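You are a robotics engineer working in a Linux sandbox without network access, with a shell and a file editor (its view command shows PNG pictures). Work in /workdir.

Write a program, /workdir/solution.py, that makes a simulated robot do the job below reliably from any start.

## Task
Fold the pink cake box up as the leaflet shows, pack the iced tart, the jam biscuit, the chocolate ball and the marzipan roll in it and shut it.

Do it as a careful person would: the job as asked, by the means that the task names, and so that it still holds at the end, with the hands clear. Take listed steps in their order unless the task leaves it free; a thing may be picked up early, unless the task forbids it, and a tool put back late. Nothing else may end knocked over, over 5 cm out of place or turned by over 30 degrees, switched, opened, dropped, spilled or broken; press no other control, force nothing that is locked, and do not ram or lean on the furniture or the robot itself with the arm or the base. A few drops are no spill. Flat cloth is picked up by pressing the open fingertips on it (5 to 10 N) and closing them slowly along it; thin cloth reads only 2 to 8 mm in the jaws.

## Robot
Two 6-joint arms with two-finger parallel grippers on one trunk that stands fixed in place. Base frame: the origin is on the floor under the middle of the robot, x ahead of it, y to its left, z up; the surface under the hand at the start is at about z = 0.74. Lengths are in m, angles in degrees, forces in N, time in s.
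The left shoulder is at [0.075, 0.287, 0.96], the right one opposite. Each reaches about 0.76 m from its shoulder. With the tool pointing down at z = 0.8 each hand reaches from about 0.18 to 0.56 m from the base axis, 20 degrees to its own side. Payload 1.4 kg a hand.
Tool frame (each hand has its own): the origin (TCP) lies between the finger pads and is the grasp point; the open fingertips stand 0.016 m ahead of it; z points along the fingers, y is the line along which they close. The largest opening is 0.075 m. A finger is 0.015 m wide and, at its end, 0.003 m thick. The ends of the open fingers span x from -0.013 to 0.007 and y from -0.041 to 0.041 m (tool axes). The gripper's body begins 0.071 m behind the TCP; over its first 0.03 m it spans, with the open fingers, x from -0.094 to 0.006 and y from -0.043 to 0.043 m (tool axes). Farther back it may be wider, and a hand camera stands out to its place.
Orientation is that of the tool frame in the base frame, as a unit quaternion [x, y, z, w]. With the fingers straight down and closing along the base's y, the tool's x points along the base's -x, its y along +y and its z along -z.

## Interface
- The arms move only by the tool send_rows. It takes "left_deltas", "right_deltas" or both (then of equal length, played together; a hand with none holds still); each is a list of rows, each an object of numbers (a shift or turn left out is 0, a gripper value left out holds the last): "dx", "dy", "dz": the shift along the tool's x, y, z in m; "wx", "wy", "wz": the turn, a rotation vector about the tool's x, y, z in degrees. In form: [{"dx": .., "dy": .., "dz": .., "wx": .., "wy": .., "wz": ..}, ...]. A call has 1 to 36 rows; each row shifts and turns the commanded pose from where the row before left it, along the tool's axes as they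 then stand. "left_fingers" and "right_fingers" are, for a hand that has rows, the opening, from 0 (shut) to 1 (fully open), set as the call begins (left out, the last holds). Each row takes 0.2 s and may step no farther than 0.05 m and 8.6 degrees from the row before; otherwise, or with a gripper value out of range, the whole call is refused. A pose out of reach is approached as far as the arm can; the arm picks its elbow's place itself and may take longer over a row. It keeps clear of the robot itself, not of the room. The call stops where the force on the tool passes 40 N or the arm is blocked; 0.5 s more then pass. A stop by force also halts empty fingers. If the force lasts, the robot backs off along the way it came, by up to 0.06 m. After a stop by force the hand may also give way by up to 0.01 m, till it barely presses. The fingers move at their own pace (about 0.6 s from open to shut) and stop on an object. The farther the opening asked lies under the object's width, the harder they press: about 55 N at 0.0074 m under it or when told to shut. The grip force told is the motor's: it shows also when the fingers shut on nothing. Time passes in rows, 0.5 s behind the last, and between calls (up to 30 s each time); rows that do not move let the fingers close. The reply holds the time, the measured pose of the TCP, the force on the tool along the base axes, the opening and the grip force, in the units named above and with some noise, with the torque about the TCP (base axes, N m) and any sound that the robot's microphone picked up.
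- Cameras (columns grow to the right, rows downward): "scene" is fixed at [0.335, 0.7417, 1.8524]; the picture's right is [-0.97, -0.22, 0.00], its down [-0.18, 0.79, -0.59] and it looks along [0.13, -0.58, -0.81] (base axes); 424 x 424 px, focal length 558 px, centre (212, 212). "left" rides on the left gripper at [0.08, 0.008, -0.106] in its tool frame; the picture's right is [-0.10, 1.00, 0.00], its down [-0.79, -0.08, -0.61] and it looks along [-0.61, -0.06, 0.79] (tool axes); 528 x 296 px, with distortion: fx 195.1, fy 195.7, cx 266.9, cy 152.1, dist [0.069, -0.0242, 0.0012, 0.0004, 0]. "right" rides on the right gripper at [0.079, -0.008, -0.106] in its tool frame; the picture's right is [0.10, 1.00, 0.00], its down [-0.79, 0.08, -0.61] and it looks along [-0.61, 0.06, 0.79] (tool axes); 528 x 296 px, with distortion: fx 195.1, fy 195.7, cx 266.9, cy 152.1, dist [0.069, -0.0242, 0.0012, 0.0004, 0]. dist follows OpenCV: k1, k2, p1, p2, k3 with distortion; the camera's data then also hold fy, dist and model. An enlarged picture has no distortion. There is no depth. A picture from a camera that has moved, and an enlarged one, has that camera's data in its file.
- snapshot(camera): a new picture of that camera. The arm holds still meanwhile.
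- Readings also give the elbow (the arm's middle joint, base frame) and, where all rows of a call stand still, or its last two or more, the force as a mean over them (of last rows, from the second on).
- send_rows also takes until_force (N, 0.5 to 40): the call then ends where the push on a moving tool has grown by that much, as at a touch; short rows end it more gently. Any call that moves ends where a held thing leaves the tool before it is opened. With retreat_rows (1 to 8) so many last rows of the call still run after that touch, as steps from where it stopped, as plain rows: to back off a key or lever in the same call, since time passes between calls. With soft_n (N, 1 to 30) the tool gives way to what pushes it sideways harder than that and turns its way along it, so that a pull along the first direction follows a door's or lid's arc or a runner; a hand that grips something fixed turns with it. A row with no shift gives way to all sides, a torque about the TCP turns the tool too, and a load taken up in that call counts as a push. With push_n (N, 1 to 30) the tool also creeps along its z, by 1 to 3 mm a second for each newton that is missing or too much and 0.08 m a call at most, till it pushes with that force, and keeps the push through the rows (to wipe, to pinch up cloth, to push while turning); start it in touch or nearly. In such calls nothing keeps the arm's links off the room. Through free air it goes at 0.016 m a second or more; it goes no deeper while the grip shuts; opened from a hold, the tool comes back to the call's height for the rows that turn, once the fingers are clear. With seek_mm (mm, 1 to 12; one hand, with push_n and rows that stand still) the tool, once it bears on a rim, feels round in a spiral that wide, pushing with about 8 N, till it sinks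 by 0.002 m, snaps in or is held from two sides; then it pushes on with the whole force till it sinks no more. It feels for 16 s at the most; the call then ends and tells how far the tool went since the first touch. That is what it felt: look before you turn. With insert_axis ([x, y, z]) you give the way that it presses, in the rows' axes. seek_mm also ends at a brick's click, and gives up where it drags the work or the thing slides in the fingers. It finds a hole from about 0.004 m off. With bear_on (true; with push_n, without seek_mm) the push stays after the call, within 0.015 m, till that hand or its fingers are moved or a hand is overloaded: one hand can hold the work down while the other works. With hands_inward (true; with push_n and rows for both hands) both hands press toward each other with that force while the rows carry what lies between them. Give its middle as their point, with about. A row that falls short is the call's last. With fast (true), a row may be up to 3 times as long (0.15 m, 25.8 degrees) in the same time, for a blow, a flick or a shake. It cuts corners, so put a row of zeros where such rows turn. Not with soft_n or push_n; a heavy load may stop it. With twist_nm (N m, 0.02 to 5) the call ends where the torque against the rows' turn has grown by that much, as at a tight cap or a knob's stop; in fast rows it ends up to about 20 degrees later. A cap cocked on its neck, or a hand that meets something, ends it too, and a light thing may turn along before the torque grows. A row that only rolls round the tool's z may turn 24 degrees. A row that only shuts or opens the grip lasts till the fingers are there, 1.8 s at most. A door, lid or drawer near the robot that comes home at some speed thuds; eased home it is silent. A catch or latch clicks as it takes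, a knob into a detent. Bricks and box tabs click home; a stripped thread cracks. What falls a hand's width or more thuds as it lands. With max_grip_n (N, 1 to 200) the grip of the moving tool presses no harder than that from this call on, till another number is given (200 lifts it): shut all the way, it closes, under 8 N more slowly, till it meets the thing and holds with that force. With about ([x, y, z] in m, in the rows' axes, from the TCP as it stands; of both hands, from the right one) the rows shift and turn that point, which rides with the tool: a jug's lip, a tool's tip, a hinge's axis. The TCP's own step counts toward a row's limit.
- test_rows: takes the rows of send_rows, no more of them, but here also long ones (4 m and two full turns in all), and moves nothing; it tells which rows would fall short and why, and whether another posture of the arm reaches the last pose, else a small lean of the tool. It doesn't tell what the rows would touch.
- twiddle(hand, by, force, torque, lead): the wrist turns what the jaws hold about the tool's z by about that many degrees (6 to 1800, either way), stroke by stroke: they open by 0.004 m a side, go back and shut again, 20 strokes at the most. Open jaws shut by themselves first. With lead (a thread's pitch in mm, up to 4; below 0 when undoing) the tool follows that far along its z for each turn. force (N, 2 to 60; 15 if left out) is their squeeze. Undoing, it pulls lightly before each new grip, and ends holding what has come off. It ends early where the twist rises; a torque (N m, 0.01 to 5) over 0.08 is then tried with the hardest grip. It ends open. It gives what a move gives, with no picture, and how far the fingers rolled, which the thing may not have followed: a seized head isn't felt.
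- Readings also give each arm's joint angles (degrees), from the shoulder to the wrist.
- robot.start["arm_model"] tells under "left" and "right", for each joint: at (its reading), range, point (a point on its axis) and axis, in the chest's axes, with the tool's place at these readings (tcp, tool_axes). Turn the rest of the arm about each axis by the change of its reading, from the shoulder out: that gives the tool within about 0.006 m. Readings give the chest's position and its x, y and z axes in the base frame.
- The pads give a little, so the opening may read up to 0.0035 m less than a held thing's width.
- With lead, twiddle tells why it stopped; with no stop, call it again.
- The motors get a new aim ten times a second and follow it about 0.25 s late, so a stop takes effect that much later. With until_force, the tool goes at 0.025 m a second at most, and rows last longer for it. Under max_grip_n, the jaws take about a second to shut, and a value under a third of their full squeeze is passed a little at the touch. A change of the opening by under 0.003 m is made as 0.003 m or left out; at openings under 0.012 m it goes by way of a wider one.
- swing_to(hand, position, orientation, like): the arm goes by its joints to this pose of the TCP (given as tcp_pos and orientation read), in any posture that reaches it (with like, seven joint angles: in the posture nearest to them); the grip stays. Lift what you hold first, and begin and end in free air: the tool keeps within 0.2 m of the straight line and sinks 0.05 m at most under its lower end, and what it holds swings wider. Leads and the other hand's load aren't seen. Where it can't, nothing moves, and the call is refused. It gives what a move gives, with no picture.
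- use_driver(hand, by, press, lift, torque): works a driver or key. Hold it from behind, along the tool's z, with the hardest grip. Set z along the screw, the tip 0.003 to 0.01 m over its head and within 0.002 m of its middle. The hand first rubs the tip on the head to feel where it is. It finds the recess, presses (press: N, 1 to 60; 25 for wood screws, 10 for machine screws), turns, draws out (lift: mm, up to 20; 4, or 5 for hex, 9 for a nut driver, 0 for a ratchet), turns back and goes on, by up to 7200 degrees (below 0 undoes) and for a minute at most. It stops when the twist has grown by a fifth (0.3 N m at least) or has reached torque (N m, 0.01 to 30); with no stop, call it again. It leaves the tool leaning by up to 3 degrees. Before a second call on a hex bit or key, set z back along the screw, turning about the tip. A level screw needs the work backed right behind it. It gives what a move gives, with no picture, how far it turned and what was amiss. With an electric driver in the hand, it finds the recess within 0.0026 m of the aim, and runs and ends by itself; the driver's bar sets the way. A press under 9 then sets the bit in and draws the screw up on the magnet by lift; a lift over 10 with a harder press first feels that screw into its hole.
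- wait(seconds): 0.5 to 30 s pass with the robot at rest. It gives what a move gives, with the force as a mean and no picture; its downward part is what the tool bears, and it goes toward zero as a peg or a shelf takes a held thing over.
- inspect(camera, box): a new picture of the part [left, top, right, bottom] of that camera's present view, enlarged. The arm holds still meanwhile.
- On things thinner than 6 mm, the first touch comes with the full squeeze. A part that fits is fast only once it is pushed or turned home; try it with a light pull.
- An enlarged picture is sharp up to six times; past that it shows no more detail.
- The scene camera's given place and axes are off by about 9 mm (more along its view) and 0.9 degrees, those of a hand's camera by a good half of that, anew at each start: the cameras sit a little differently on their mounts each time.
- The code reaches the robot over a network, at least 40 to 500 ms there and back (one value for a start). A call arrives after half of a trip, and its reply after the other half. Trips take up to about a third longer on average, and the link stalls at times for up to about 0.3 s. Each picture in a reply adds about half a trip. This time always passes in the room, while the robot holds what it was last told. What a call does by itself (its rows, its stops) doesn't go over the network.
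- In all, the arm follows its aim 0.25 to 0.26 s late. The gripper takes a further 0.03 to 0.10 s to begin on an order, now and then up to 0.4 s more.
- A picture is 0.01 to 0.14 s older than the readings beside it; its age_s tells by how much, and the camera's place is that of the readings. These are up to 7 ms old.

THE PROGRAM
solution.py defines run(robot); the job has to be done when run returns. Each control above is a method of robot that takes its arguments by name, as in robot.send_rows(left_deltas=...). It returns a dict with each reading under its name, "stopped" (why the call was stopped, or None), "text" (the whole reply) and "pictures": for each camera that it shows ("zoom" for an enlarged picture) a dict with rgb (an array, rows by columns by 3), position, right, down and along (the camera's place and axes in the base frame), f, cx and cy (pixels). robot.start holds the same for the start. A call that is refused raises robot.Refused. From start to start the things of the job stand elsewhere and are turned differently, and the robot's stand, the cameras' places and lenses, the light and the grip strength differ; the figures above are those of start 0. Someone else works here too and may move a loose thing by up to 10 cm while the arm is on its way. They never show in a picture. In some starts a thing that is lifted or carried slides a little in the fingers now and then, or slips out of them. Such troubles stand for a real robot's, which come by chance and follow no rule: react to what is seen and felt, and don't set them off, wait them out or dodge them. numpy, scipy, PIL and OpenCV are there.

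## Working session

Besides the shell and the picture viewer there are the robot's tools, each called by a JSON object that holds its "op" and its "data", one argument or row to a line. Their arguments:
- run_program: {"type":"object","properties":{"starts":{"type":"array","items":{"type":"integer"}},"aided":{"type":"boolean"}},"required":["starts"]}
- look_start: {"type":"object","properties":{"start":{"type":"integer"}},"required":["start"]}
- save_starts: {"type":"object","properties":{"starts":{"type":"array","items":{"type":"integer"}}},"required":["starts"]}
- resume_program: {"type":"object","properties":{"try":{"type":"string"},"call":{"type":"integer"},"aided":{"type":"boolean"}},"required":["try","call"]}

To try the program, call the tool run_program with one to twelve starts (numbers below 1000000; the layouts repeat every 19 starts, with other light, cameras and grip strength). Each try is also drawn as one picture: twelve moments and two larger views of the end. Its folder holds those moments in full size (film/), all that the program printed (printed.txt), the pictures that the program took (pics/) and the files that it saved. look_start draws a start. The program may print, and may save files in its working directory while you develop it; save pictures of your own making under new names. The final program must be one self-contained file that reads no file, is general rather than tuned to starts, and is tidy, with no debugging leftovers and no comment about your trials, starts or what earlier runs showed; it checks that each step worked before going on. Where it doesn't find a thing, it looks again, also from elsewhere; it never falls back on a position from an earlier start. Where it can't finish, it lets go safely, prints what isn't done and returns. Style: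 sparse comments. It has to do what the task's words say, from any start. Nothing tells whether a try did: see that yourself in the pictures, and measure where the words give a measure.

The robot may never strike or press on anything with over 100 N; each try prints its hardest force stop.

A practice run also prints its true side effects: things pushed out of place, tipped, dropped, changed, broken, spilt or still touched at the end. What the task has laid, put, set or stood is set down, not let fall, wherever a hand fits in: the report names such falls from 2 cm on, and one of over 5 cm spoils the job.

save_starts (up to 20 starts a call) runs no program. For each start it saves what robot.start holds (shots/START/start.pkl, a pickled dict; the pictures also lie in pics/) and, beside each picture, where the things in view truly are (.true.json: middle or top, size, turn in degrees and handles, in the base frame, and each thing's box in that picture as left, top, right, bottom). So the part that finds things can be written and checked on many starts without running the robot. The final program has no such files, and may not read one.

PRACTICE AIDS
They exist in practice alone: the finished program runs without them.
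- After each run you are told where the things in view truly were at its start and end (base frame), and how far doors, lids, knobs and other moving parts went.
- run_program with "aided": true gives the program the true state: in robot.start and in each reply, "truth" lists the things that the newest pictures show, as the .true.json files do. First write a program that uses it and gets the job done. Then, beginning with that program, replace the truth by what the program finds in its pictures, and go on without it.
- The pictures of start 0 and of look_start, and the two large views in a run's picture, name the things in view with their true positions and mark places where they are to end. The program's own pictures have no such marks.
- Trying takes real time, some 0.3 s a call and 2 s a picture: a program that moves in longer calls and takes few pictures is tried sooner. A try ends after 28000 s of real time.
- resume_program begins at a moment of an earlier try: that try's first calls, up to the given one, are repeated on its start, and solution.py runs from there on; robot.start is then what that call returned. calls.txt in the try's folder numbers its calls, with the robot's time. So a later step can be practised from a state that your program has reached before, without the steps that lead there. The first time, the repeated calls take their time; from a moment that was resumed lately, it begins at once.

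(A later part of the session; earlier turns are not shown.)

```bash
cd /workdir; ls; ls dev runs; cat dev/kin.py; cat dev/lib.py
```

```text
dev
lay.py
lay2.py
mont.py
pics
runs
shots
solution.py
start0
tmp
dev:
__pycache__
kin.py
lib.py
t1.py
t2.py
t3.py
t4.py
t5.py
t6.py
t7.py
vis.py
viz.py

runs:
002_start0
003_start0
004_start0
005_start0
006_start0
007_start0
008_start0
009_start0
010_start0
011_start0
012_start0
import numpy as np
from scipy.spatial.transform import Rotation as Rot
X,Y,Z=np.eye(3)
def rot(axis,deg): return Rot.from_rotvec(np.radians(deg)*np.asarray(axis,float)/np.linalg.norm(axis)).as_matrix()
def unit(v): v=np.asarray(v,float); return v/np.linalg.norm(v)
DOWN=np.diag([-1.,1,-1])
LIM=np.array([[-148,173],[-88,118],[2,175],[-88,88],[2,178],[-118,118]],float)
def ik(hand,p,R):
    s=1 if hand=='left' else -1
    w=np.asarray(p)-0.0438*R[:,0]-0.1664*R[:,2]-np.array([0.06,0.3*s,0.96])
    a=np.arctan2(w[1],w[0]); rad=np.array([np.cos(a),np.sin(a),0]); tan=np.cross(Z,rad)
    z=R[:,2]; pitch=np.arctan2(z@rad,z[2])%(2*np.pi); side=np.arcsin(np.clip(z@tan,-1,1))
    r=w@rad-0.02-0.074*np.sin(pitch); h=w[2]-0.074*np.cos(pitch)
    d=np.hypot(r,h); l1,l2=0.264,0.2523
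    c=(d*d-l1*l1-l2*l2)/(2*l1*l2)
    if abs(c)>1: return None
    e=np.arccos(c); q2=np.arctan2(r,h)-np.arctan2(l2*np.sin(e),l1+l2*c)
    q3=e+np.radians(13.77); q4=pitch-q2-q3
    x0=rad*np.cos(pitch)-Z*np.sin(pitch)
    roll=np.arctan2(np.cross(x0,R[:,0])@z,x0@R[:,0])
    q=np.degrees([-s*a,q2,q3,q4,np.pi/2+s*side,-s*roll])
    return q
def margin(hand,p,R):
    q=ik(hand,p,R)
    if q is None: return -99
    m=np.minimum(q-LIM[:,0],LIM[:,1]-q); m[2]=min(m[2],q[2]-25)
    return m.min()
def fk_model(m,q):
    p=np.array(m['tcp']); R=np.array(m['tool_axes']).T
    for i in range(6,-1,-1):
        ax=np.array(m['axis'][i])
        if not ax.any(): continue
        Q=rot(ax,q[i]-m['at'][i]); o=np.array(m['point'][i]); p=o+Q@(p-o); R=Q@R
    return p+[0,0,0.96],R
if __name__=='__main__':
    import pickle
    st=pickle.load(open('/workdir/shots/0/start.pkl','rb'))
    rng=np.random.default_rng(0)
    for h in ('left','right'):
        for k in range(3):
            q=np.array(st['arm_model'][h]['at'])+rng.uniform(-25,25,7); q[2]=0
            p,R=fk_model(st['arm_model'][h],q)
            print(h,np.delete(q,2).round(1),ik(h,p,R).round(1))
def jacobian(hand,q):
    """tip position, tool axes and the 6x6 Jacobian at the tip (per radian)"""
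    s=1 if hand=='left' else -1
    q=np.radians(q); a=-s*q[0]; rad=np.array([np.cos(a),np.sin(a),0]); tan=np.cross(Z,rad)
    d=lambda t:rad*np.sin(t)+Z*np.cos(t)
    o=np.array([0.06,0.3*s,0.96]); sh=o+0.02*rad; el=sh+0.264*d(q[1]); w4=el+0.2523*d(q[1]+q[2]-np.radians(13.77))
    pitch=q[1]+q[2]+q[3]; w=w4+0.074*d(pitch); x0=d(pitch+np.pi/2)
    side=s*(q[4]-np.pi/2); z=d(pitch)*np.cos(side)+tan*np.sin(side)
    x=rot(z,np.degrees(-s*q[5]))@x0; R=np.c_[x,np.cross(z,x),z]; tip=w+0.0438*x+0.1824*z
    axes=[-s*Z,tan,tan,tan,-s*x0,-s*z]
    J=np.array([np.r_[np.cross(ax,tip-p),ax] for ax,p in zip(axes,(o,sh,el,w4,w,w))]).T
    return tip,R,J
import pickle, numpy as np, cv2
from kin import *
LOG=[None]
def log(*a):
    if LOG[0] is None: LOG[0]=open('log.txt','w')
    print(*a,file=LOG[0],flush=True)
np.set_printoptions(suppress=True,precision=4,linewidth=200)
def tool(yaw=0,tilt=0,side=0):
    """yaw about z; tilt>0 swings the tips toward the hand's back (+x at yaw 0); side>0 swings them toward +y"""
    return rot(Z,yaw)@rot(Y,-tilt)@rot(X,side)@DOWN
TIP=np.array([0,0,0.016])
class Rig:
    def __init__(s,robot):
        s.robot=robot; s.r=robot.start; s.truth={}; s.note(robot.start)
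        s.cmd={h:s.pose(h) for h in ('left','right')}
    def note(s,r):
        if 't' in r: s.r=r
        s.seen=[t['name'] for t in r.get('truth',[])]
        for t in r.get('truth',[]): s.truth[t['name'].replace('pink cake box ','')]=t
        return r
    def pose(s,h): return np.array(s.r[h+'_tcp_pos']),Rot.from_quat(s.r[h+'_orientation']).as_matrix()
    def tip(s,h): p,R=s.pose(h); return p+R@TIP
    def force(s,h): return np.array(s.r[h+'_ft_force'])
    def rows(s,h,path,step,turn,n=None):
        p,R=s.cmd[h]; out=[]; poses=[]
        for q,Q in path:
            q=np.asarray(q,float); w=Rot.from_matrix(R.T@Q).as_rotvec(); p0,R0=p,R
            k=n or max(1,int(np.ceil(max(np.linalg.norm(q-p)/step,np.degrees(np.linalg.norm(w))/turn))))
            t0=p0+R0@TIP; t1=q+Q@TIP
            for i in range(1,k+1):
                R1=R0@Rot.from_rotvec(w*i/k).as_matrix(); p1=t0+(t1-t0)*i/k-R1@TIP
                d=R.T@(p1-p); dw=np.degrees(w/k)
                out.append(dict(zip(('dx','dy','dz','wx','wy','wz'),map(float,np.r_[d,dw])))); poses.append((p1,R1)); p,R=p1,R1
        return out,poses
    def go(s,paths,step=0.03,turn=8,fingers=None,n=None,**kw):
        """paths: hand -> list of (tip position, R)"""
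        rows={};poses={}
        for h,path in paths.items():
            rows[h],poses[h]=s.rows(h,[(np.asarray(t,float)-R@TIP,R) for t,R in path],step,turn,n)
        N=max(map(len,rows.values()))
        for h in rows:
            poses[h]+=[poses[h][-1]]*(N-len(rows[h])); rows[h]+=[dict(dx=0.0)]*(N-len(rows[h]))
        for i in range(0,N,36):
            a={h+'_deltas':rows[h][i:i+36] for h in rows}
            for h,f in (fingers or {}).items(): a[h+'_fingers']=float(f)
            r=s.note(s.robot.send_rows(**a,**kw))
            for h in rows: s.cmd[h]=poses[h][min(i+36,N)-1]
            if r['stopped'] or 'push_n' in kw or 'soft_n' in kw:
                for h in rows: s.cmd[h]=(s.pose(h)[0],s.cmd[h][1] if len(rows[h])==1 or not any(abs(x.get(k,0))>1e-6 for x in rows[h] for k in('wx','wy','wz')) else s.pose(h)[1])
            if r['stopped']:
                log('  stop:',r['stopped'][:70]); break
        ex=[l for l in r['text'].split('\n') if not l.startswith(('left_','right_','t:','chest','left joints','right joints','stopped','stops so'))]
        if ex: log('  txt:',ex)
        return r
    def move(s,h,t,R=None,f=None,**kw):
        R=s.cmd[h][1] if R is None else R
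        return s.go({h:[(t,R)]},fingers=None if f is None else {h:f},**kw)
    def ctip(s,h): return s.cmd[h][0]+s.cmd[h][1]@TIP
    def by(s,h,d,**kw): return s.move(h,s.ctip(h)+d,**kw)
    def snap(s,c): return s.note(s.robot.snapshot(camera=c))['pictures'][c]
    def zoom(s,c,box): return s.note(s.robot.inspect(camera=c,box=[float(b) for b in box]))['pictures']['zoom']
    def zoom_at(s,p,size=0.2,cam=None):
        c=s.scene; d=np.asarray(p)-c['position']; z=d@c['along']; u=c['cx']+c['f']*(d@c['right'])/z; v=c['cy']+c['f']*(d@c['down'])/z; r=c['f']*size/2/z
        u=np.clip(u,r,424-r); v=np.clip(v,r,424-r)
        return s.zoom('scene',[u-r,v-r,u+r,v+r])
    def angles(s):
        return ' '.join(f"{''.join(w[0] for w in n.split())}={t['now']:.0f}" for n,t in s.truth.items() if 'now' in t and 'pink cake box '+n in s.seen)
    def state(s,h,tag=''):
        log(f"{tag} t={s.r['t']} {h} tip",s.tip(h),'cmd',s.ctip(h),'F',s.force(h),'w',s.r[h+'_width'])
def boxframe(t):
    return np.array([*t['centre'][:2],0.74]),rot(Z,t['yaw']+90)
from vis import *
EDGE=flat_edge()
APEX=np.array([0.003,0,0.014])
def calib(g,h):
    c=g.snap(h); a=finger_apexes(c,h)
    if not hasattr(g,'mount'): g.mount={k:MOUNT[k] for k in MOUNT}; g.frame={}
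    if a is None: log('calib failed',h); return False
    r=rays(c,a)@MOUNT[h][1].T; d=unit(APEX-MOUNT[h][0]*[1,0,1]); r=r/(r@d)[:,None]
    k=0.0775/(r[1,1]-r[0,1]); g.mount[h]=(APEX-k*r.mean(0),MOUNT[h][1]); log('mount',h,g.mount[h][0]); return True
def locate(g,h,spans=(25,12,6,3,3),edge=None):
    c=g.snap(h); p,R=g.pose(h); mp,mR=g.mount[h]; o,B=g.frame[h]
    p0,R0=B.T@(p+R@mp-o),B.T@R@mR
    pc,Rc,n,rms=fit_edges(c,p0,R0,*(edge or EDGE),spans=spans)
    Rt=Rc@mR.T; tip=pc+Rt@(TIP-mp); B=R@Rt.T; g.frame[h]=(p+R@TIP-B@tip,B)
    (n<60 and log('  loc',h[0],n,'tip',(tip*1000).round(1)))
    return tip
def W(g,h,p,R=None):
    o,B=g.frame[h]; t=o+B@(np.array(p,float)/1000)
    return t if R is None else (t,B@R)
def btip(g,h): o,B=g.frame[h]; return (B.T@(g.tip(h)-o)*1000).round(1)
def bgo(g,h,p,R,f=None,fix=0,**kw):
    t,Q=W(g,h,p,R); m=margin(h,t-Q@TIP,Q)
    if m<1: log('  margin',h,p,m,ik(h,t-Q@TIP,Q))
    r=g.move(h,t,Q,f,**kw)
    for i in range(fix):
        e=t-g.tip(h)
        if np.linalg.norm(e)<0.001: break
        r=g.by(h,e)
    return r
def bby(g,h,d,**kw): return g.by(h,g.frame[h][1]@(np.array(d,float)/1000),**kw)
def look(g,h,tag=''):
    g.snap('scene'); t=g.truth['pink cake box']
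    log(tag,'tip',btip(g,h),'F',g.force(h),'|',g.angles(),'| box',t['centre'],t['yaw'],t['tilt'])
def axis_in(g,h,d): return [float(x) for x in g.cmd[h][1].T@d]
def press(g,h,n,rows=5,**kw):
    return g.move(h,g.ctip(h),n=rows,push_n=n,insert_axis=axis_in(g,h,-Z),**kw)
def brief(g,h,tag='',names=()):
    g.snap('scene'); t=g.truth['pink cake box']
    a=' '.join(x for x in g.angles().split() if abs(float(x.split('=')[1]))>0)
    log(tag,'tip',btip(g,h),'F',g.force(h),'w',g.r[h+'_width'],'|',a,'| box',t['centre'],t['yaw'],t['tilt'])
KP=np.array([80,80,80,10,10,10.])
def loaded(h,t,R,f,at=None):
    """command that puts the tip at (t,R) while the point `at` (tool axes, from the tip) pushes with f"""
    q=ik(h,t-R@TIP,R)
    if q is None: log('UNREACH',h,t); return t,R
    m=margin(h,t-R@TIP,R)
    if m<1: log('  margin',h,t,m,q)
    _,_,J=jacobian(h,q); T=np.zeros(3) if at is None else np.cross(R@at,f)
    t2,R2,_=jacobian(h,q+np.degrees(J.T@np.r_[f,T]/KP)); return t2,R2
def WP(g,h,p,R,f=(0,0,0),at=None):
    """box-frame waypoint (mm) for the tool point `at` (mm from the tip)"""
    at=np.zeros(3) if at is None else np.array(at,float)/1000
    t,Q=W(g,h,p,R); return loaded(h,t-Q@at,Q,g.frame[h][1]@np.array(f,float),at)
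def est_force(g,h):
    p,R=g.pose(h); q=ik(h,p,R); qc=ik(h,*g.cmd[h]); _,_,J=jacobian(h,q); w=1/np.array([.6,.8,.7,.07,.07,.07])
    return g.frame[h][1].T@np.linalg.lstsq(J[:3].T*w[:,None],w*KP*np.radians(qc-q),rcond=None)[0]
def bpt(g,h,at):
    o,B=g.frame[h]; return (B.T@(g.tip(h)+g.pose(h)[1]@np.array(at)/1000-o)*1000).round(1)
def brief(g,h,tag='',at=(0,0,0),cam='scene'):
    g.snap(cam); t=g.truth['pink cake box']
    a=' '.join(x for x in g.angles().split() if abs(float(x.split('=')[1]))>0)
    log(tag,h[0],bpt(g,h,at),'f',est_force(g,h).round(1),'|',a,'|',t['centre'],t['yaw'],t['tilt'])
def settle(g,h,p,R,at=None,n=2,tol=1.0,f=(0,0,0)):
    d=np.zeros(3)
    for i in range(n):
        e=np.array(p)-bpt(g,h,(0,0,0) if at is None else at)
        if np.linalg.norm(e)<tol: break
        d+=e; g.go({h:[WP(g,h,p+d,R,f,at)]})
    return d
def facing(d,flipy=False):
    y=unit(d)*(-1 if flipy else 1); return np.c_[np.cross(y,-Z),y,-Z]
def pinch_lift(g,h,C,d,L,angles,flipy=False,inside=6,gap=3,grip=4,N=14):
    d=unit(d); C=np.array(C,float); ax=np.cross(d,Z); w=L+inside+gap; s=-1 if flipy else 1
    R=rot(ax,-1.5)@facing(d,flipy); at=np.array([0,-s*w/2,0]); P=C-inside*d+[0,0,1.5]
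    g.go({h:[WP(g,h,P+[0,0,40],R,at=at)]},fingers={h:w/75},max_grip_n=200); locate(g,h)
    g.go({h:[WP(g,h,P+[0,0,8],R,at=at)]},step=0.015); locate(g,h); e=settle(g,h,P+[0,0,8],R,at); locate(g,h)
    M=P-R@at+e*[1,1,0]
    g.go({h:[WP(g,h,M,R),WP(g,h,M,R,(0,0,-N))]},step=0.005)
    g.go({h:[WP(g,h,M,R,(0,0,-N))]},fingers={h:(L-4)/75},max_grip_n=grip,n=6); log('  w',g.r[h+'_width'],g.r[h+'_gripper_force'])
    at=np.array([0,-s*g.r[h+'_width']*500,0]); P=bpt(g,h,at)
    g.go({h:[WP(g,h,P,rot(ax,a)@R,(0,0,-N),at) for a in np.arange(5,angles+1,5)]},step=0.02,turn=8); a=angles; brief(g,h,f'rot{a} w={g.r[h+"_width"]}',at,cam=h)
    g.zoom(h,[150,80,380,210])
    g.go({h:[WP(g,h,P+[0,0,3],rot(ax,a)@R,at=at)]},n=2); brief(g,h,'unload',at,cam=h)
    g.go({h:[WP(g,h,P+[0,0,8],rot(ax,a)@R,at=at)]},fingers={h:1},n=3); brief(g,h,'open',at,cam=h)
    g.go({h:[WP(g,h,P+[0,0,70],R,at=at)]},step=0.015); brief(g,h,'off',at,cam=h)
def trial(g,h,C,d,L,name,flipy=False,inside=6,gap=3,grip=4,N0=10,N=14,cmd=-4,rate=2.5,top=20,tilt=1.5,share=0.5,wait=6):
    d=unit(d); C=np.array(C,float); ax=np.cross(d,Z); w=L+inside+gap; s=-1 if flipy else 1
    R=rot(ax,-tilt)@facing(d,flipy); at=np.array([0,-s*w/2,0]); P=C-inside*d+[0,0,1.5]
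    g.go({h:[WP(g,h,P+[0,0,60],R,at=at)]},fingers={h:w/75},max_grip_n=200); locate(g,h)
    g.go({h:[WP(g,h,P+[0,0,8],R,at=at)]},step=0.015); e=settle(g,h,P+[0,0,8],R,at,n=1); locate(g,h); e=e+settle(g,h,P+e+[0,0,8],R,at,n=0)
    M=P-R@at+e*[1,1,0]; a0=at*(2*share-1)
    g.go({h:[WP(g,h,M+R@a0,R,at=a0),WP(g,h,M+R@a0,R,(0,0,-N0),a0)]},step=0.005)
    i0=(bpt(g,h,at)-C)@d; dz=bpt(g,h,at)[2]-bpt(g,h,-at)[2]
    g.go({h:[WP(g,h,M+R@a0,R,(0,0,-N0),a0)]},fingers={h:(L+cmd)/75},max_grip_n=grip,n=wait); w1=g.r[h+'_width']*1000; gf=g.r[h+'_gripper_force']
    at=np.array([0,-s*w1/2,0]); P=bpt(g,h,at); T=[]
    for k,a in enumerate(np.arange(rate,top+.01,rate)):
        b=min(1,a/5); ab=a0+(at-a0)*b; Q=rot(ax,a)@R; T.append(WP(g,h,P+Q@(ab-at),Q,(0,0,-N0-(N-N0)*b),ab))
    g.go({h:T},n=1); w2=g.r[h+'_width']*1000; g.snap(h); ang=g.truth[name]['now']
    g.go({h:[WP(g,h,P+[0,0,2],Q,at=at)]},n=3)
    g.go({h:[WP(g,h,P+[0,0,12],Q,at=at)]},fingers={h:1},n=3,max_grip_n=200)
    g.go({h:[WP(g,h,P+[0,0,40],R,at=at)]},step=0.015); g.snap(h); rest=g.truth[name]['now']
    if rest>1:
        E=C+d*(L-8)+[0,0,1]; g.go({h:[WP(g,h,E+[0,0,40],R)]},fingers={h:0}); g.go({h:[WP(g,h,E,R),WP(g,h,E,R,(0,0,-5))]},step=0.007); g.go({h:[WP(g,h,E+[0,0,40],R)]}); g.snap(h)
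    return f'in0 {i0:.1f} dz {dz:.1f} w {w:.0f}>{w1:.1f}>{w2:.1f} gf {gf} ANGLE {ang} rest {rest} flat {g.truth[name]["now"]}'
```

```bash
cd /workdir; cat dev/vis.py; cat dev/viz.py; cat solution.py; cat mont.py
```

```text
import cv2,numpy as np
from kin import *
from scipy.ndimage import map_coordinates, gaussian_filter1d
CARD=0.0015
def mirror(h): return h+[(u,-v) for u,v in h[::-1]]
def flip(p,su=1,sv=1): return [(u*su,v*sv) for u,v in p]
EAR=[(60,88.5),(60,138.5),(64.5,142.5),(93,142.5),(106.5,118),(109,88.5)]
WING=[(112.5,82.4),(114.5,91),(120,100),(133,112),(146,120),(158,125.5),(202.5,125.5),(217.5,82.4)]
# name: parent, point on the crease, crease axis, outline (mm, flat)
PANELS={'floor':(None,None,None,mirror([(-58.5,90.8),(58.5,90.8)])),
 'front':('floor',(-58.5,0),(0,1),mirror([(-100,0),(-103,7.4),(-110.5,10.5),(-110.5,88.5),(-58.5,88.5)])[:-1]),
 'back':('floor',(58.5,0),(0,-1),mirror([(58.5,88.5),(110.7,88.5)])),
 'lid':('back',(110.7,0),(0,-1),mirror([(110.7,82.4),(223.5,82.4)])),
 'tuck':('lid',(223.5,0),(0,-1),mirror([(223.5,78),(247,78),(256,76),(263,71),(267.5,64),(269.5,55)]))}
for s,n in ((1,'L'),(-1,'R')):
    PANELS['outer'+n]=('floor',(0,90.8*s),(s,0),flip([(-58.5,90.8),(-58.5,142.8),(58.5,142.8),(58.5,90.8)],1,s))
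    PANELS['top'+n]=('outer'+n,(0,142.8*s),(s,0),flip([(-55.5,142.8),(-55.5,147.6),(55.5,147.6),(55.5,142.8)],1,s))
    PANELS['inner'+n]=('top'+n,(0,147.6*s),(s,0),flip([(-55.5,147.6),(-52.7,197.2),(52.7,197.2),(55.5,147.6)],1,s))
    PANELS['fear'+n]=('front',(0,88.5*s),(s,0),flip(EAR,-1,s))
    PANELS['bear'+n]=('back',(0,88.5*s),(s,0),flip(EAR,1,s))
    PANELS['wing'+n]=('lid',(0,82.4*s),(s,0),flip(WING,1,s))
def panel_frames(ang):
    F={'floor':(np.array([0,0,CARD/2]),np.eye(3))}
    for n,(par,pt,ax,_) in PANELS.items():
        if par:
            o,R=F[par]; Q=rot([*ax,0],ang.get(n,0)); c=np.array([*pt,0])/1000
            F[n]=(o+R@(c-Q@c),R@Q)
    return F
def on_panel(F,n,u,v,w=0):
    o,R=F[n]; return o+R@np.array([u,v,w])/1000
def outlines(ang):
    F=panel_frames(ang)
    return {n:F[n][0]+np.c_[np.array(P[3])/1000,np.zeros(len(P[3]))]@F[n][1].T for n,P in PANELS.items()}
def cam_axes(c): return np.c_[c['right'],c['down'],c['along']]
def pix(c,D):
    z=np.maximum(D[...,2],1e-3); x=D[...,0]/z; y=D[...,1]/z
    if 'dist' in c:
        k1,k2,p1,p2,k3=c['dist']; r=np.minimum(x*x+y*y,3.0); k=1+k1*r+k2*r*r+k3*r**3
        x,y=x*k+2*p1*x*y+p2*(r+2*x*x),y*k+p1*(r+2*y*y)+2*p2*x*y
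    return np.stack([c['cx']-.5+c['f']*x,c['cy']-.5+c.get('fy',c['f'])*y],-1)
def pinkness(rgb):
    l=np.log(cv2.GaussianBlur(rgb.astype(np.float32),(0,0),0.7)+8)
    return l[...,0]*0.6+l[...,2]-1.6*l[...,1]
def flat_edge(step=0.004):
    h=[(-100,0),(-103,7.4),(-110.5,10.5),(-110.5,88.5)]+flip(EAR,-1)[::-1][:-2]+[(-55.5,142.8),(-52.7,197.2),(52.7,197.2),(55.5,142.8)]+EAR[2:]+WING+[(223.5,82.4)]+PANELS['tuck'][3][:6]
    P=np.array(mirror(h))/1000; out=[];nr=[]
    for a,b in zip(P,np.roll(P,-1,0)):
        L=np.linalg.norm(b-a)
        if L<0.006: continue
        t=(b-a)/L; k=max(1,int((L-0.004)/step))
        for s in (np.arange(k)+.5)/k: out.append(a+t*(0.002+s*(L-0.004))); nr.append([-t[1],t[0]])
    return np.c_[out,np.full(len(out),CARD)],np.c_[nr,np.zeros(len(nr))]
def sample(im,uv): return map_coordinates(im,[uv[...,1],uv[...,0]],order=1,mode='nearest')
def fit_edges(c,p,R,P,N,spans=(25,12,6,3,3),prior=(0.02,0.1),dbg=None):
    """camera pose (p,R) in the frame of the edge points P with outward normals N"""
    im=pinkness(c['rgb']); val=cv2.GaussianBlur(c['rgb'].max(2).astype(np.float32),(0,0),0.7); H,W=im.shape
    p0,R0=p,R
    for span in spans:
        uv=pix(c,(P-p)@R); T=np.cross(N,Z) ; t=pix(c,(P+1e-3*T-p)@R)-uv; n=np.c_[-t[:,1],t[:,0]]; n/=np.linalg.norm(n,axis=1,keepdims=True)+1e-9
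        n*=np.sign(np.sum(n*(pix(c,(P+1e-3*N-p)@R)-uv),1))[:,None]
        s=np.arange(-span-3,span+3.01,0.5); S=uv[:,None]+s[:,None]*n[:,None]
        pr=sample(im,S); vv=sample(val,S); g=-gaussian_filter1d(pr,2,order=1,axis=1)*2
        lit=np.minimum(np.roll(vv,5,1),np.roll(vv,-5,1))/np.maximum(np.roll(vv,5,1),np.roll(vv,-5,1))>0.62
        g=g*lit; g[:,:6]=0; g[:,-6:]=0
        k=np.argmax(g*np.exp(-.5*(s/span/1.2)**2),1).clip(1,len(s)-2); i=np.arange(len(k)); a,b,cc=g[i,k-1],g[i,k],g[i,k+1]
        d=s[k]+np.clip(0.25*(a-cc)/np.minimum(a-2*b+cc,-1e-9),-.5,.5)
        ok=(b>0.03)&(uv[:,0]>3)&(uv[:,0]<W-4)&(uv[:,1]>3)&(uv[:,1]<H-4)&(((P-p)@R)[:,2]>0.03)
        q=(uv+d[:,None]*n)[ok]; n=n[ok]; Q=P[ok]
        def res(x):
            return np.sum((pix(c,(Q-p0-x[:3])@(Rot.from_rotvec(x[3:]).as_matrix()@R0))-q)*n,1)
        x=np.r_[p-p0,Rot.from_matrix(R@R0.T).as_rotvec()]; L=np.diag(1/np.repeat(prior,3)**2)
        for it in range(8):
            r=res(x); J=np.stack([(res(x+1e-5*e)-r)/1e-5 for e in np.eye(6)],1); w=1/(1+(r/max(0.7,span/4*0.7**it))**2)
            A=J.T@(J*w[:,None])+L; x=x-np.linalg.solve(A,J.T@(w*r)+L@x)
        p,R=p0+x[:3],Rot.from_rotvec(x[3:]).as_matrix()@R0
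    r=res(x); good=np.abs(r)<1.2
    if dbg is not None: dbg.update(q=q,good=good,r=r,Q=Q,cov=np.linalg.inv(A))
    return p,R,good.sum(),np.sqrt(np.mean(r[good]**2)) if good.any() else 9
def draw(c,p,R,ang={},k=2,dbg=None):
    im=cv2.resize(c['rgb'][:,:,::-1],None,fx=k,fy=k,interpolation=cv2.INTER_CUBIC)
    for n,P in outlines(ang).items():
        Q=np.concatenate([a+(b-a)*np.linspace(0,1,8)[:,None] for a,b in zip(P,np.roll(P,-1,0))])
        D=(Q-p)@R
        if D[:,2].min()>0.01: cv2.polylines(im,[(((pix(c,D)+.5)*k-.5)*16).astype(np.int32)],True,(255,255,0),1,cv2.LINE_AA,4)
    if dbg:
        for q,g in zip(dbg['q'],dbg['good']): cv2.circle(im,tuple(((q+.5)*k).astype(int)),1,(0,255,0) if g else (0,0,255),-1)
    return im
def rays(c,uv):
    K=np.array([[c['f'],0,c['cx']-.5],[0,c.get('fy',c['f']),c['cy']-.5],[0,0,1]])
    q=cv2.undistortPoints(np.asarray(uv,float).reshape(-1,1,2),K,np.array(c.get('dist',[0.]*5),float)).reshape(-1,2)
    return np.c_[q,np.ones(len(q))]
MOUNT={h:(np.array([0.0797,0.0077*s,-0.1063]),None) for h,s in (('left',1),('right',-1))}
for h,s in (('left',1),('right',-1)):
    z=unit([-0.6097,-0.0597*s,0.7904]); x=unit([-0.0975*s,0.9952,0]); x=unit(x-z*(x@z)); MOUNT[h]=(MOUNT[h][0],np.c_[x,np.cross(z,x),z])
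def finger_apexes(c,h,dbg=None):
    """pixels where the edges of each open finger's outline meet"""
    g=cv2.GaussianBlur(c['rgb'].astype(np.float32).max(2),(0,0),0.5); p,R=MOUNT[h]; out=[]
    for sy in (-1,1):
        u0,v0=pix(c,(np.array([0.006,0.039*sy,0.016])-p)@R).round().astype(int)
        roi=g[v0-22:v0+45,u0-35:u0+36]; lo=np.percentile(roi[-12:],10); hi=np.median(roi[:15])
        n,lab=cv2.connectedComponents((roi<lo+0.45*(hi-lo)).astype(np.uint8))
        ids=lab[-1][lab[-1]>0]
        if len(ids)==0: return None
        m=lab==np.bincount(ids).argmax(); top=np.flatnonzero(m.any(1))[0]
        if top<2 or top>42: return None
        pts=[[],[]]
        for r in range(top+4,top+20):
            xs=np.flatnonzero(m[r]); 
            if len(xs)==0 or xs[0]<5 or xs[-1]>65: return None
            for k,(x,d) in enumerate(((xs[0],-1),(xs[-1],1))):
                pr=roi[r,x+d*np.arange(-2,5)]; a=min(pr[:3].min(),roi[r,xs].min()+15); b=pr[-2:].mean(); t=(a+b)/2
                j=np.flatnonzero(pr[:-1]<t)
                if len(j)==0 or b-a<25: return None
                j=j[-1]; pts[k].append((r,x+d*(j-2+(t-pr[j])/max(pr[j+1]-pr[j],1e-3))))
        ls=[np.polyfit(*np.array(q).T,1) for q in pts]
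        if max(np.std(np.polyval(l,np.array(q)[:,0])-np.array(q)[:,1]) for l,q in zip(ls,pts))>0.5: return None
        r=(7.0-(ls[1][1]-ls[0][1]))/(ls[1][0]-ls[0][0])
        out.append((u0-35+(np.polyval(ls[0],r)+np.polyval(ls[1],r))/2,v0-22+r)); 
        if dbg is not None: dbg.append((r-top,ls[0][0],ls[1][0]))
    return np.array(out)
import json,cv2,numpy as np
from kin import *
def load(f):
    c=json.load(open(f.replace('.png','.json'))); c={k:(np.array(v) if isinstance(v,list) else v) for k,v in c.items()}
    c['rgb']=cv2.imread(f)[:,:,::-1].copy(); return c
def proj(c,P):
    d=np.asarray(P)-c['position']; z=d@c['along']; x=d@c['right']/z; y=d@c['down']/z
    if 'dist' in c:
        k1,k2,p1,p2,k3=c['dist']; r=x*x+y*y; k=1+k1*r+k2*r*r+k3*r**3
        x,y=x*k+2*p1*x*y+p2*(r+2*x*x),y*k+p1*(r+2*y*y)+2*p2*x*y
    return np.stack([c['cx']+c['f']*x,c['cy']+c.get('fy',c['f'])*y],-1)
def rect(c,o,a,b,ra,rb,res=0.0004,grid=0.01):
    A,Bv=np.meshgrid(np.arange(*ra,res),np.arange(*rb,res))
    uv=(proj(c,o+A[...,None]*a+Bv[...,None]*b)-0.5).astype(np.float32)
    im=cv2.remap(c['rgb'][:,:,::-1].copy(),uv[...,0],uv[...,1],cv2.INTER_CUBIC)
    if grid: im=drawgrid(im,ra,rb,res,grid)
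    return im
def drawgrid(im,ra,rb,res,grid):
    ov=im.copy()
    for k in range(int(np.ceil(ra[0]/grid)),int(ra[1]/grid)+1):
        x=int(round((k*grid-ra[0])/res)); cv2.line(ov,(x,0),(x,im.shape[0]),(255,255,0) if k%5 else (255,0,0),1)
    for k in range(int(np.ceil(rb[0]/grid)),int(rb[1]/grid)+1):
        y=int(round((k*grid-rb[0])/res)); cv2.line(ov,(0,y),(im.shape[1],y),(255,255,0) if k%5 else (255,0,0),1)
    im=cv2.addWeighted(im,0.7,ov,0.3,0)
    for k in range(int(np.ceil(ra[0]/grid)),int(ra[1]/grid)+1):
        if k%2==0: cv2.putText(im,str(round(k*grid*1000)),(int((k*grid-ra[0])/res)-8,10),0,0.35,(255,255,255),1)
    for k in range(int(np.ceil(rb[0]/grid)),int(rb[1]/grid)+1):
        if k%2==0: cv2.putText(im,str(round(k*grid*1000)),(0,int((k*grid-rb[0])/res)+4),0,0.35,(255,255,255),1)
    return im
import sys; sys.path.insert(0,'/workdir/dev')
from lib import *
def run(robot):
    g=Rig(robot); g.scene=robot.start['pictures']['scene']; L,Rt='left','right'
    o,B=boxframe(g.truth['pink cake box'])
    g.move(L,[0.42,0.25,0.88]); calib(g,L)
    g.frame={h:(o,B) for h in (L,Rt)}
    locate(g,L)
    for kw in (dict(),dict(rate=1),dict(grip=8,inside=10),dict(grip=8,inside=10,rate=1),dict(grip=8,inside=10,N0=16,N=20,share=0.7),dict(grip=200,inside=8,cmd=3),dict(grip=12,inside=12,N0=20,N=25,share=0.7),dict(grip=8,inside=10,N0=16,N=20,share=0.7,tilt=3),dict(grip=6,inside=10,N0=6,N=16,wait=10)):
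        log(kw,trial(g,L,[-58.5,35,0],-X,52,'front wall',flipy=True,**kw))
import sys, cv2, numpy as np
def mont(files, out, cols=3, scale=1.0, label=True):
    ims=[cv2.imread(f) for f in files]
    ims=[cv2.resize(i,None,fx=scale,fy=scale,interpolation=cv2.INTER_CUBIC if scale>1 else cv2.INTER_AREA) for i in ims]
    h=max(i.shape[0] for i in ims); w=max(i.shape[1] for i in ims)
    rows=(len(ims)+cols-1)//cols
    M=np.zeros((rows*h,cols*w,3),np.uint8)
    for k,i in enumerate(ims):
        r,c=divmod(k,cols); M[r*h:r*h+i.shape[0],c*w:c*w+i.shape[1]]=i
        if label:
            t='/'.join(files[k].split('/')[-3:]).replace('pics/','').replace('.png','')
            cv2.putText(M,t[-28:],(c*w+3,r*h+12),0,0.4,(0,0,0),3); cv2.putText(M,t[-28:],(c*w+3,r*h+12),0,0.4,(0,255,255),1)
    cv2.imwrite(out,M)
if __name__=='__main__':
    mont(sys.argv[4:],sys.argv[1],int(sys.argv[2]),float(sys.argv[3]))
```

View /workdir/start0/pics/000_scene.png

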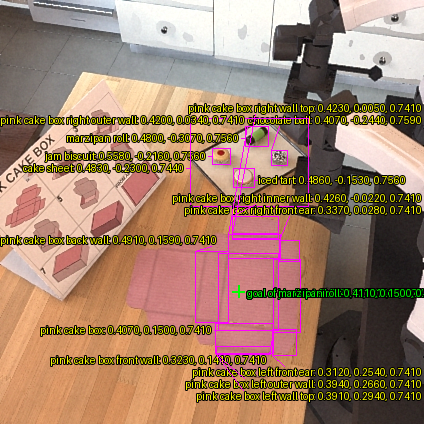

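```bash
cd /workdir; ls tmp pics runs/002_start0 runs/002_start0/pics | head -100; cat shots/0/pics/000_scene.true.json | head -80
```

```text
pics:

runs/002_start0:
calls.txt
film
film.png
pics
printed.txt
solution.py

runs/002_start0/pics:
000_left.json
000_left.png
000_right.json
000_right.png
000_scene.json
000_scene.png
001_zoom.json
001_zoom.png
002_zoom.json
002_zoom.png
003_zoom.json
003_zoom.png
004_zoom.json
004_zoom.png
005_zoom.json
005_zoom.png
006_zoom.json
006_zoom.png
007_zoom.json
007_zoom.png

tmp:
a.png
b.png
blank.png
c.png
{"time_s": 0.0, "things": [{"name": "pink cake box", "centre": [0.407, 0.15, 0.741], "size": [0.181, 0.117, 0.002], "yaw": -84.0, "tilt": 0, "foot_top_z": [0.74, 0.742], "box": [218, 253, 278, 330]}, {"name": "iced tart", "centre": [0.486, -0.153, 0.756], "size": [0.054, 0.054, 0.025], "yaw": -41.0, "tilt": 0, "foot_top_z": [0.744, 0.769], "box": [233, 168, 254, 187]}, {"name": "pink cake box inside", "top": [0.411, 0.15, 0.742], "size": [0.142, 0.091], "yaw": -84.0}, {"name": "jam biscuit", "centre": [0.558, -0.216, 0.756], "size": [0.048, 0.048, 0.024], "yaw": -41.0, "tilt": 0, "foot_top_z": [0.744, 0.768], "box": [212, 148, 230, 164]}, {"name": "chocolate ball", "centre": [0.407, -0.244, 0.759], "size": [0.042, 0.041, 0.03], "yaw": -41.0, "tilt": 0, "foot_top_z": [0.744, 0.774], "box": [271, 150, 287, 165]}, {"name": "marzipan roll", "centre": [0.48, -0.307, 0.756], "size": [0.026, 0.066, 0.025], "yaw": -35.0, "tilt": 0, "foot_top_z": [0.744, 0.769], "box": [245, 126, 268, 146]}, {"name": "cake sheet", "centre": [0.483, -0.23, 0.744], "size": [0.2, 0.26, 0.008], "yaw": -41.0, "tilt": 0, "foot_top_z": [0.74, 0.748], "box": [190, 118, 308, 206]}, {"name": "pink cake box front wall", "centre": [0.323, 0.141, 0.741], "moves": "turns",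 "axis": [-0.11, 0.99, 0.0], "pivot": [0.349, 0.144, 0.741], "now": 0.0, "shut_open": [90.0, 0.0], "box": [273, 259, 300, 332]}, {"name": "pink cake box right front ear", "centre": [0.337, 0.028, 0.741], "handles": [[0.343, 0.007, 0.741]], "moves": "turns", "axis": [-0.99, -0.11, 0.0], "pivot": [0.332, 0.053, 0.741], "now": -0.0, "shut_open": [90.0, 0.0], "box": [279, 240, 299, 261]}, {"name": "pink cake box left front ear", "centre": [0.312, 0.254, 0.741], "handles": [[0.314, 0.275, 0.741]], "moves": "turns", "axis": [0.99, 0.11, 0.0], "pivot": [0.313, 0.229, 0.741], "now": -0.0, "shut_open": [90.0, 0.0], "box": [272, 329, 296, 355]}, {"name": "pink cake box right inner wall", "centre": [0.426, -0.022, 0.741], "handles": [[0.428, -0.04, 0.741]], "moves": "turns", "axis": [-0.99, -0.11, 0.0], "pivot": [0.423, 0.003, 0.741], "now": 0.0, "shut_open": [90.0, 0.0], "box": [232, 216, 278, 238]}, {"name": "pink cake box right outer wall", "centre": [0.42, 0.034, 0.741], "moves": "turns", "axis": [-0.99, -0.11, 0.0], "pivot": [0.417, 0.06, 0.741], "now": -0.0, "shut_open": [90.0, 0.0], "box": [228, 234, 280, 258]}, {"name": "pink cake box right wall top", "centre": [0.423, 0.005, 0.741], "moves": "turns", "axis": [-0.99, -0.11, 0.0], "pivot": [0.422, 0.008, 0.741], "now": 0.0, "shut_open": [90.0, 0.0], "box": [232, 233, 278, 239]}, {"name": "pink cake box left outer wall", "centre": [0.394, 0.266, 0.741], "moves": "turns", "axis": [0.99, 0.11, 0.0], "pivot": [0.397, 0.24, 0.741], "now": -0.0, "shut_open": [90.0, 0.0], "box": [215, 323, 273, 353]}, {"name": "pink cake box left wall top", "centre": [0.391, 0.294, 0.741], "moves": "turns", "axis": [0.99, 0.11, 0.0], "pivot": [0.392, 0.292, 0.741], "now": 0.0, "shut_open": [90.0, 0.0], "box": [216, 346, 270, 354]}, {"name": "pink cake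 box back wall", "centre": [0.491, 0.159, 0.741], "moves": "turns", "axis": [0.11, -0.99, 0.0], "pivot": [0.465, 0.156, 0.741], "now": -0.0, "shut_open": [90.0, 0.0], "box": [195, 251, 228, 322]}]}
```

```bash
cd /workdir; python3 mont.py tmp/a.png 4 0.6 runs/002_start0/pics/00[1-7]_zoom.png
```

```text
(no output)
```

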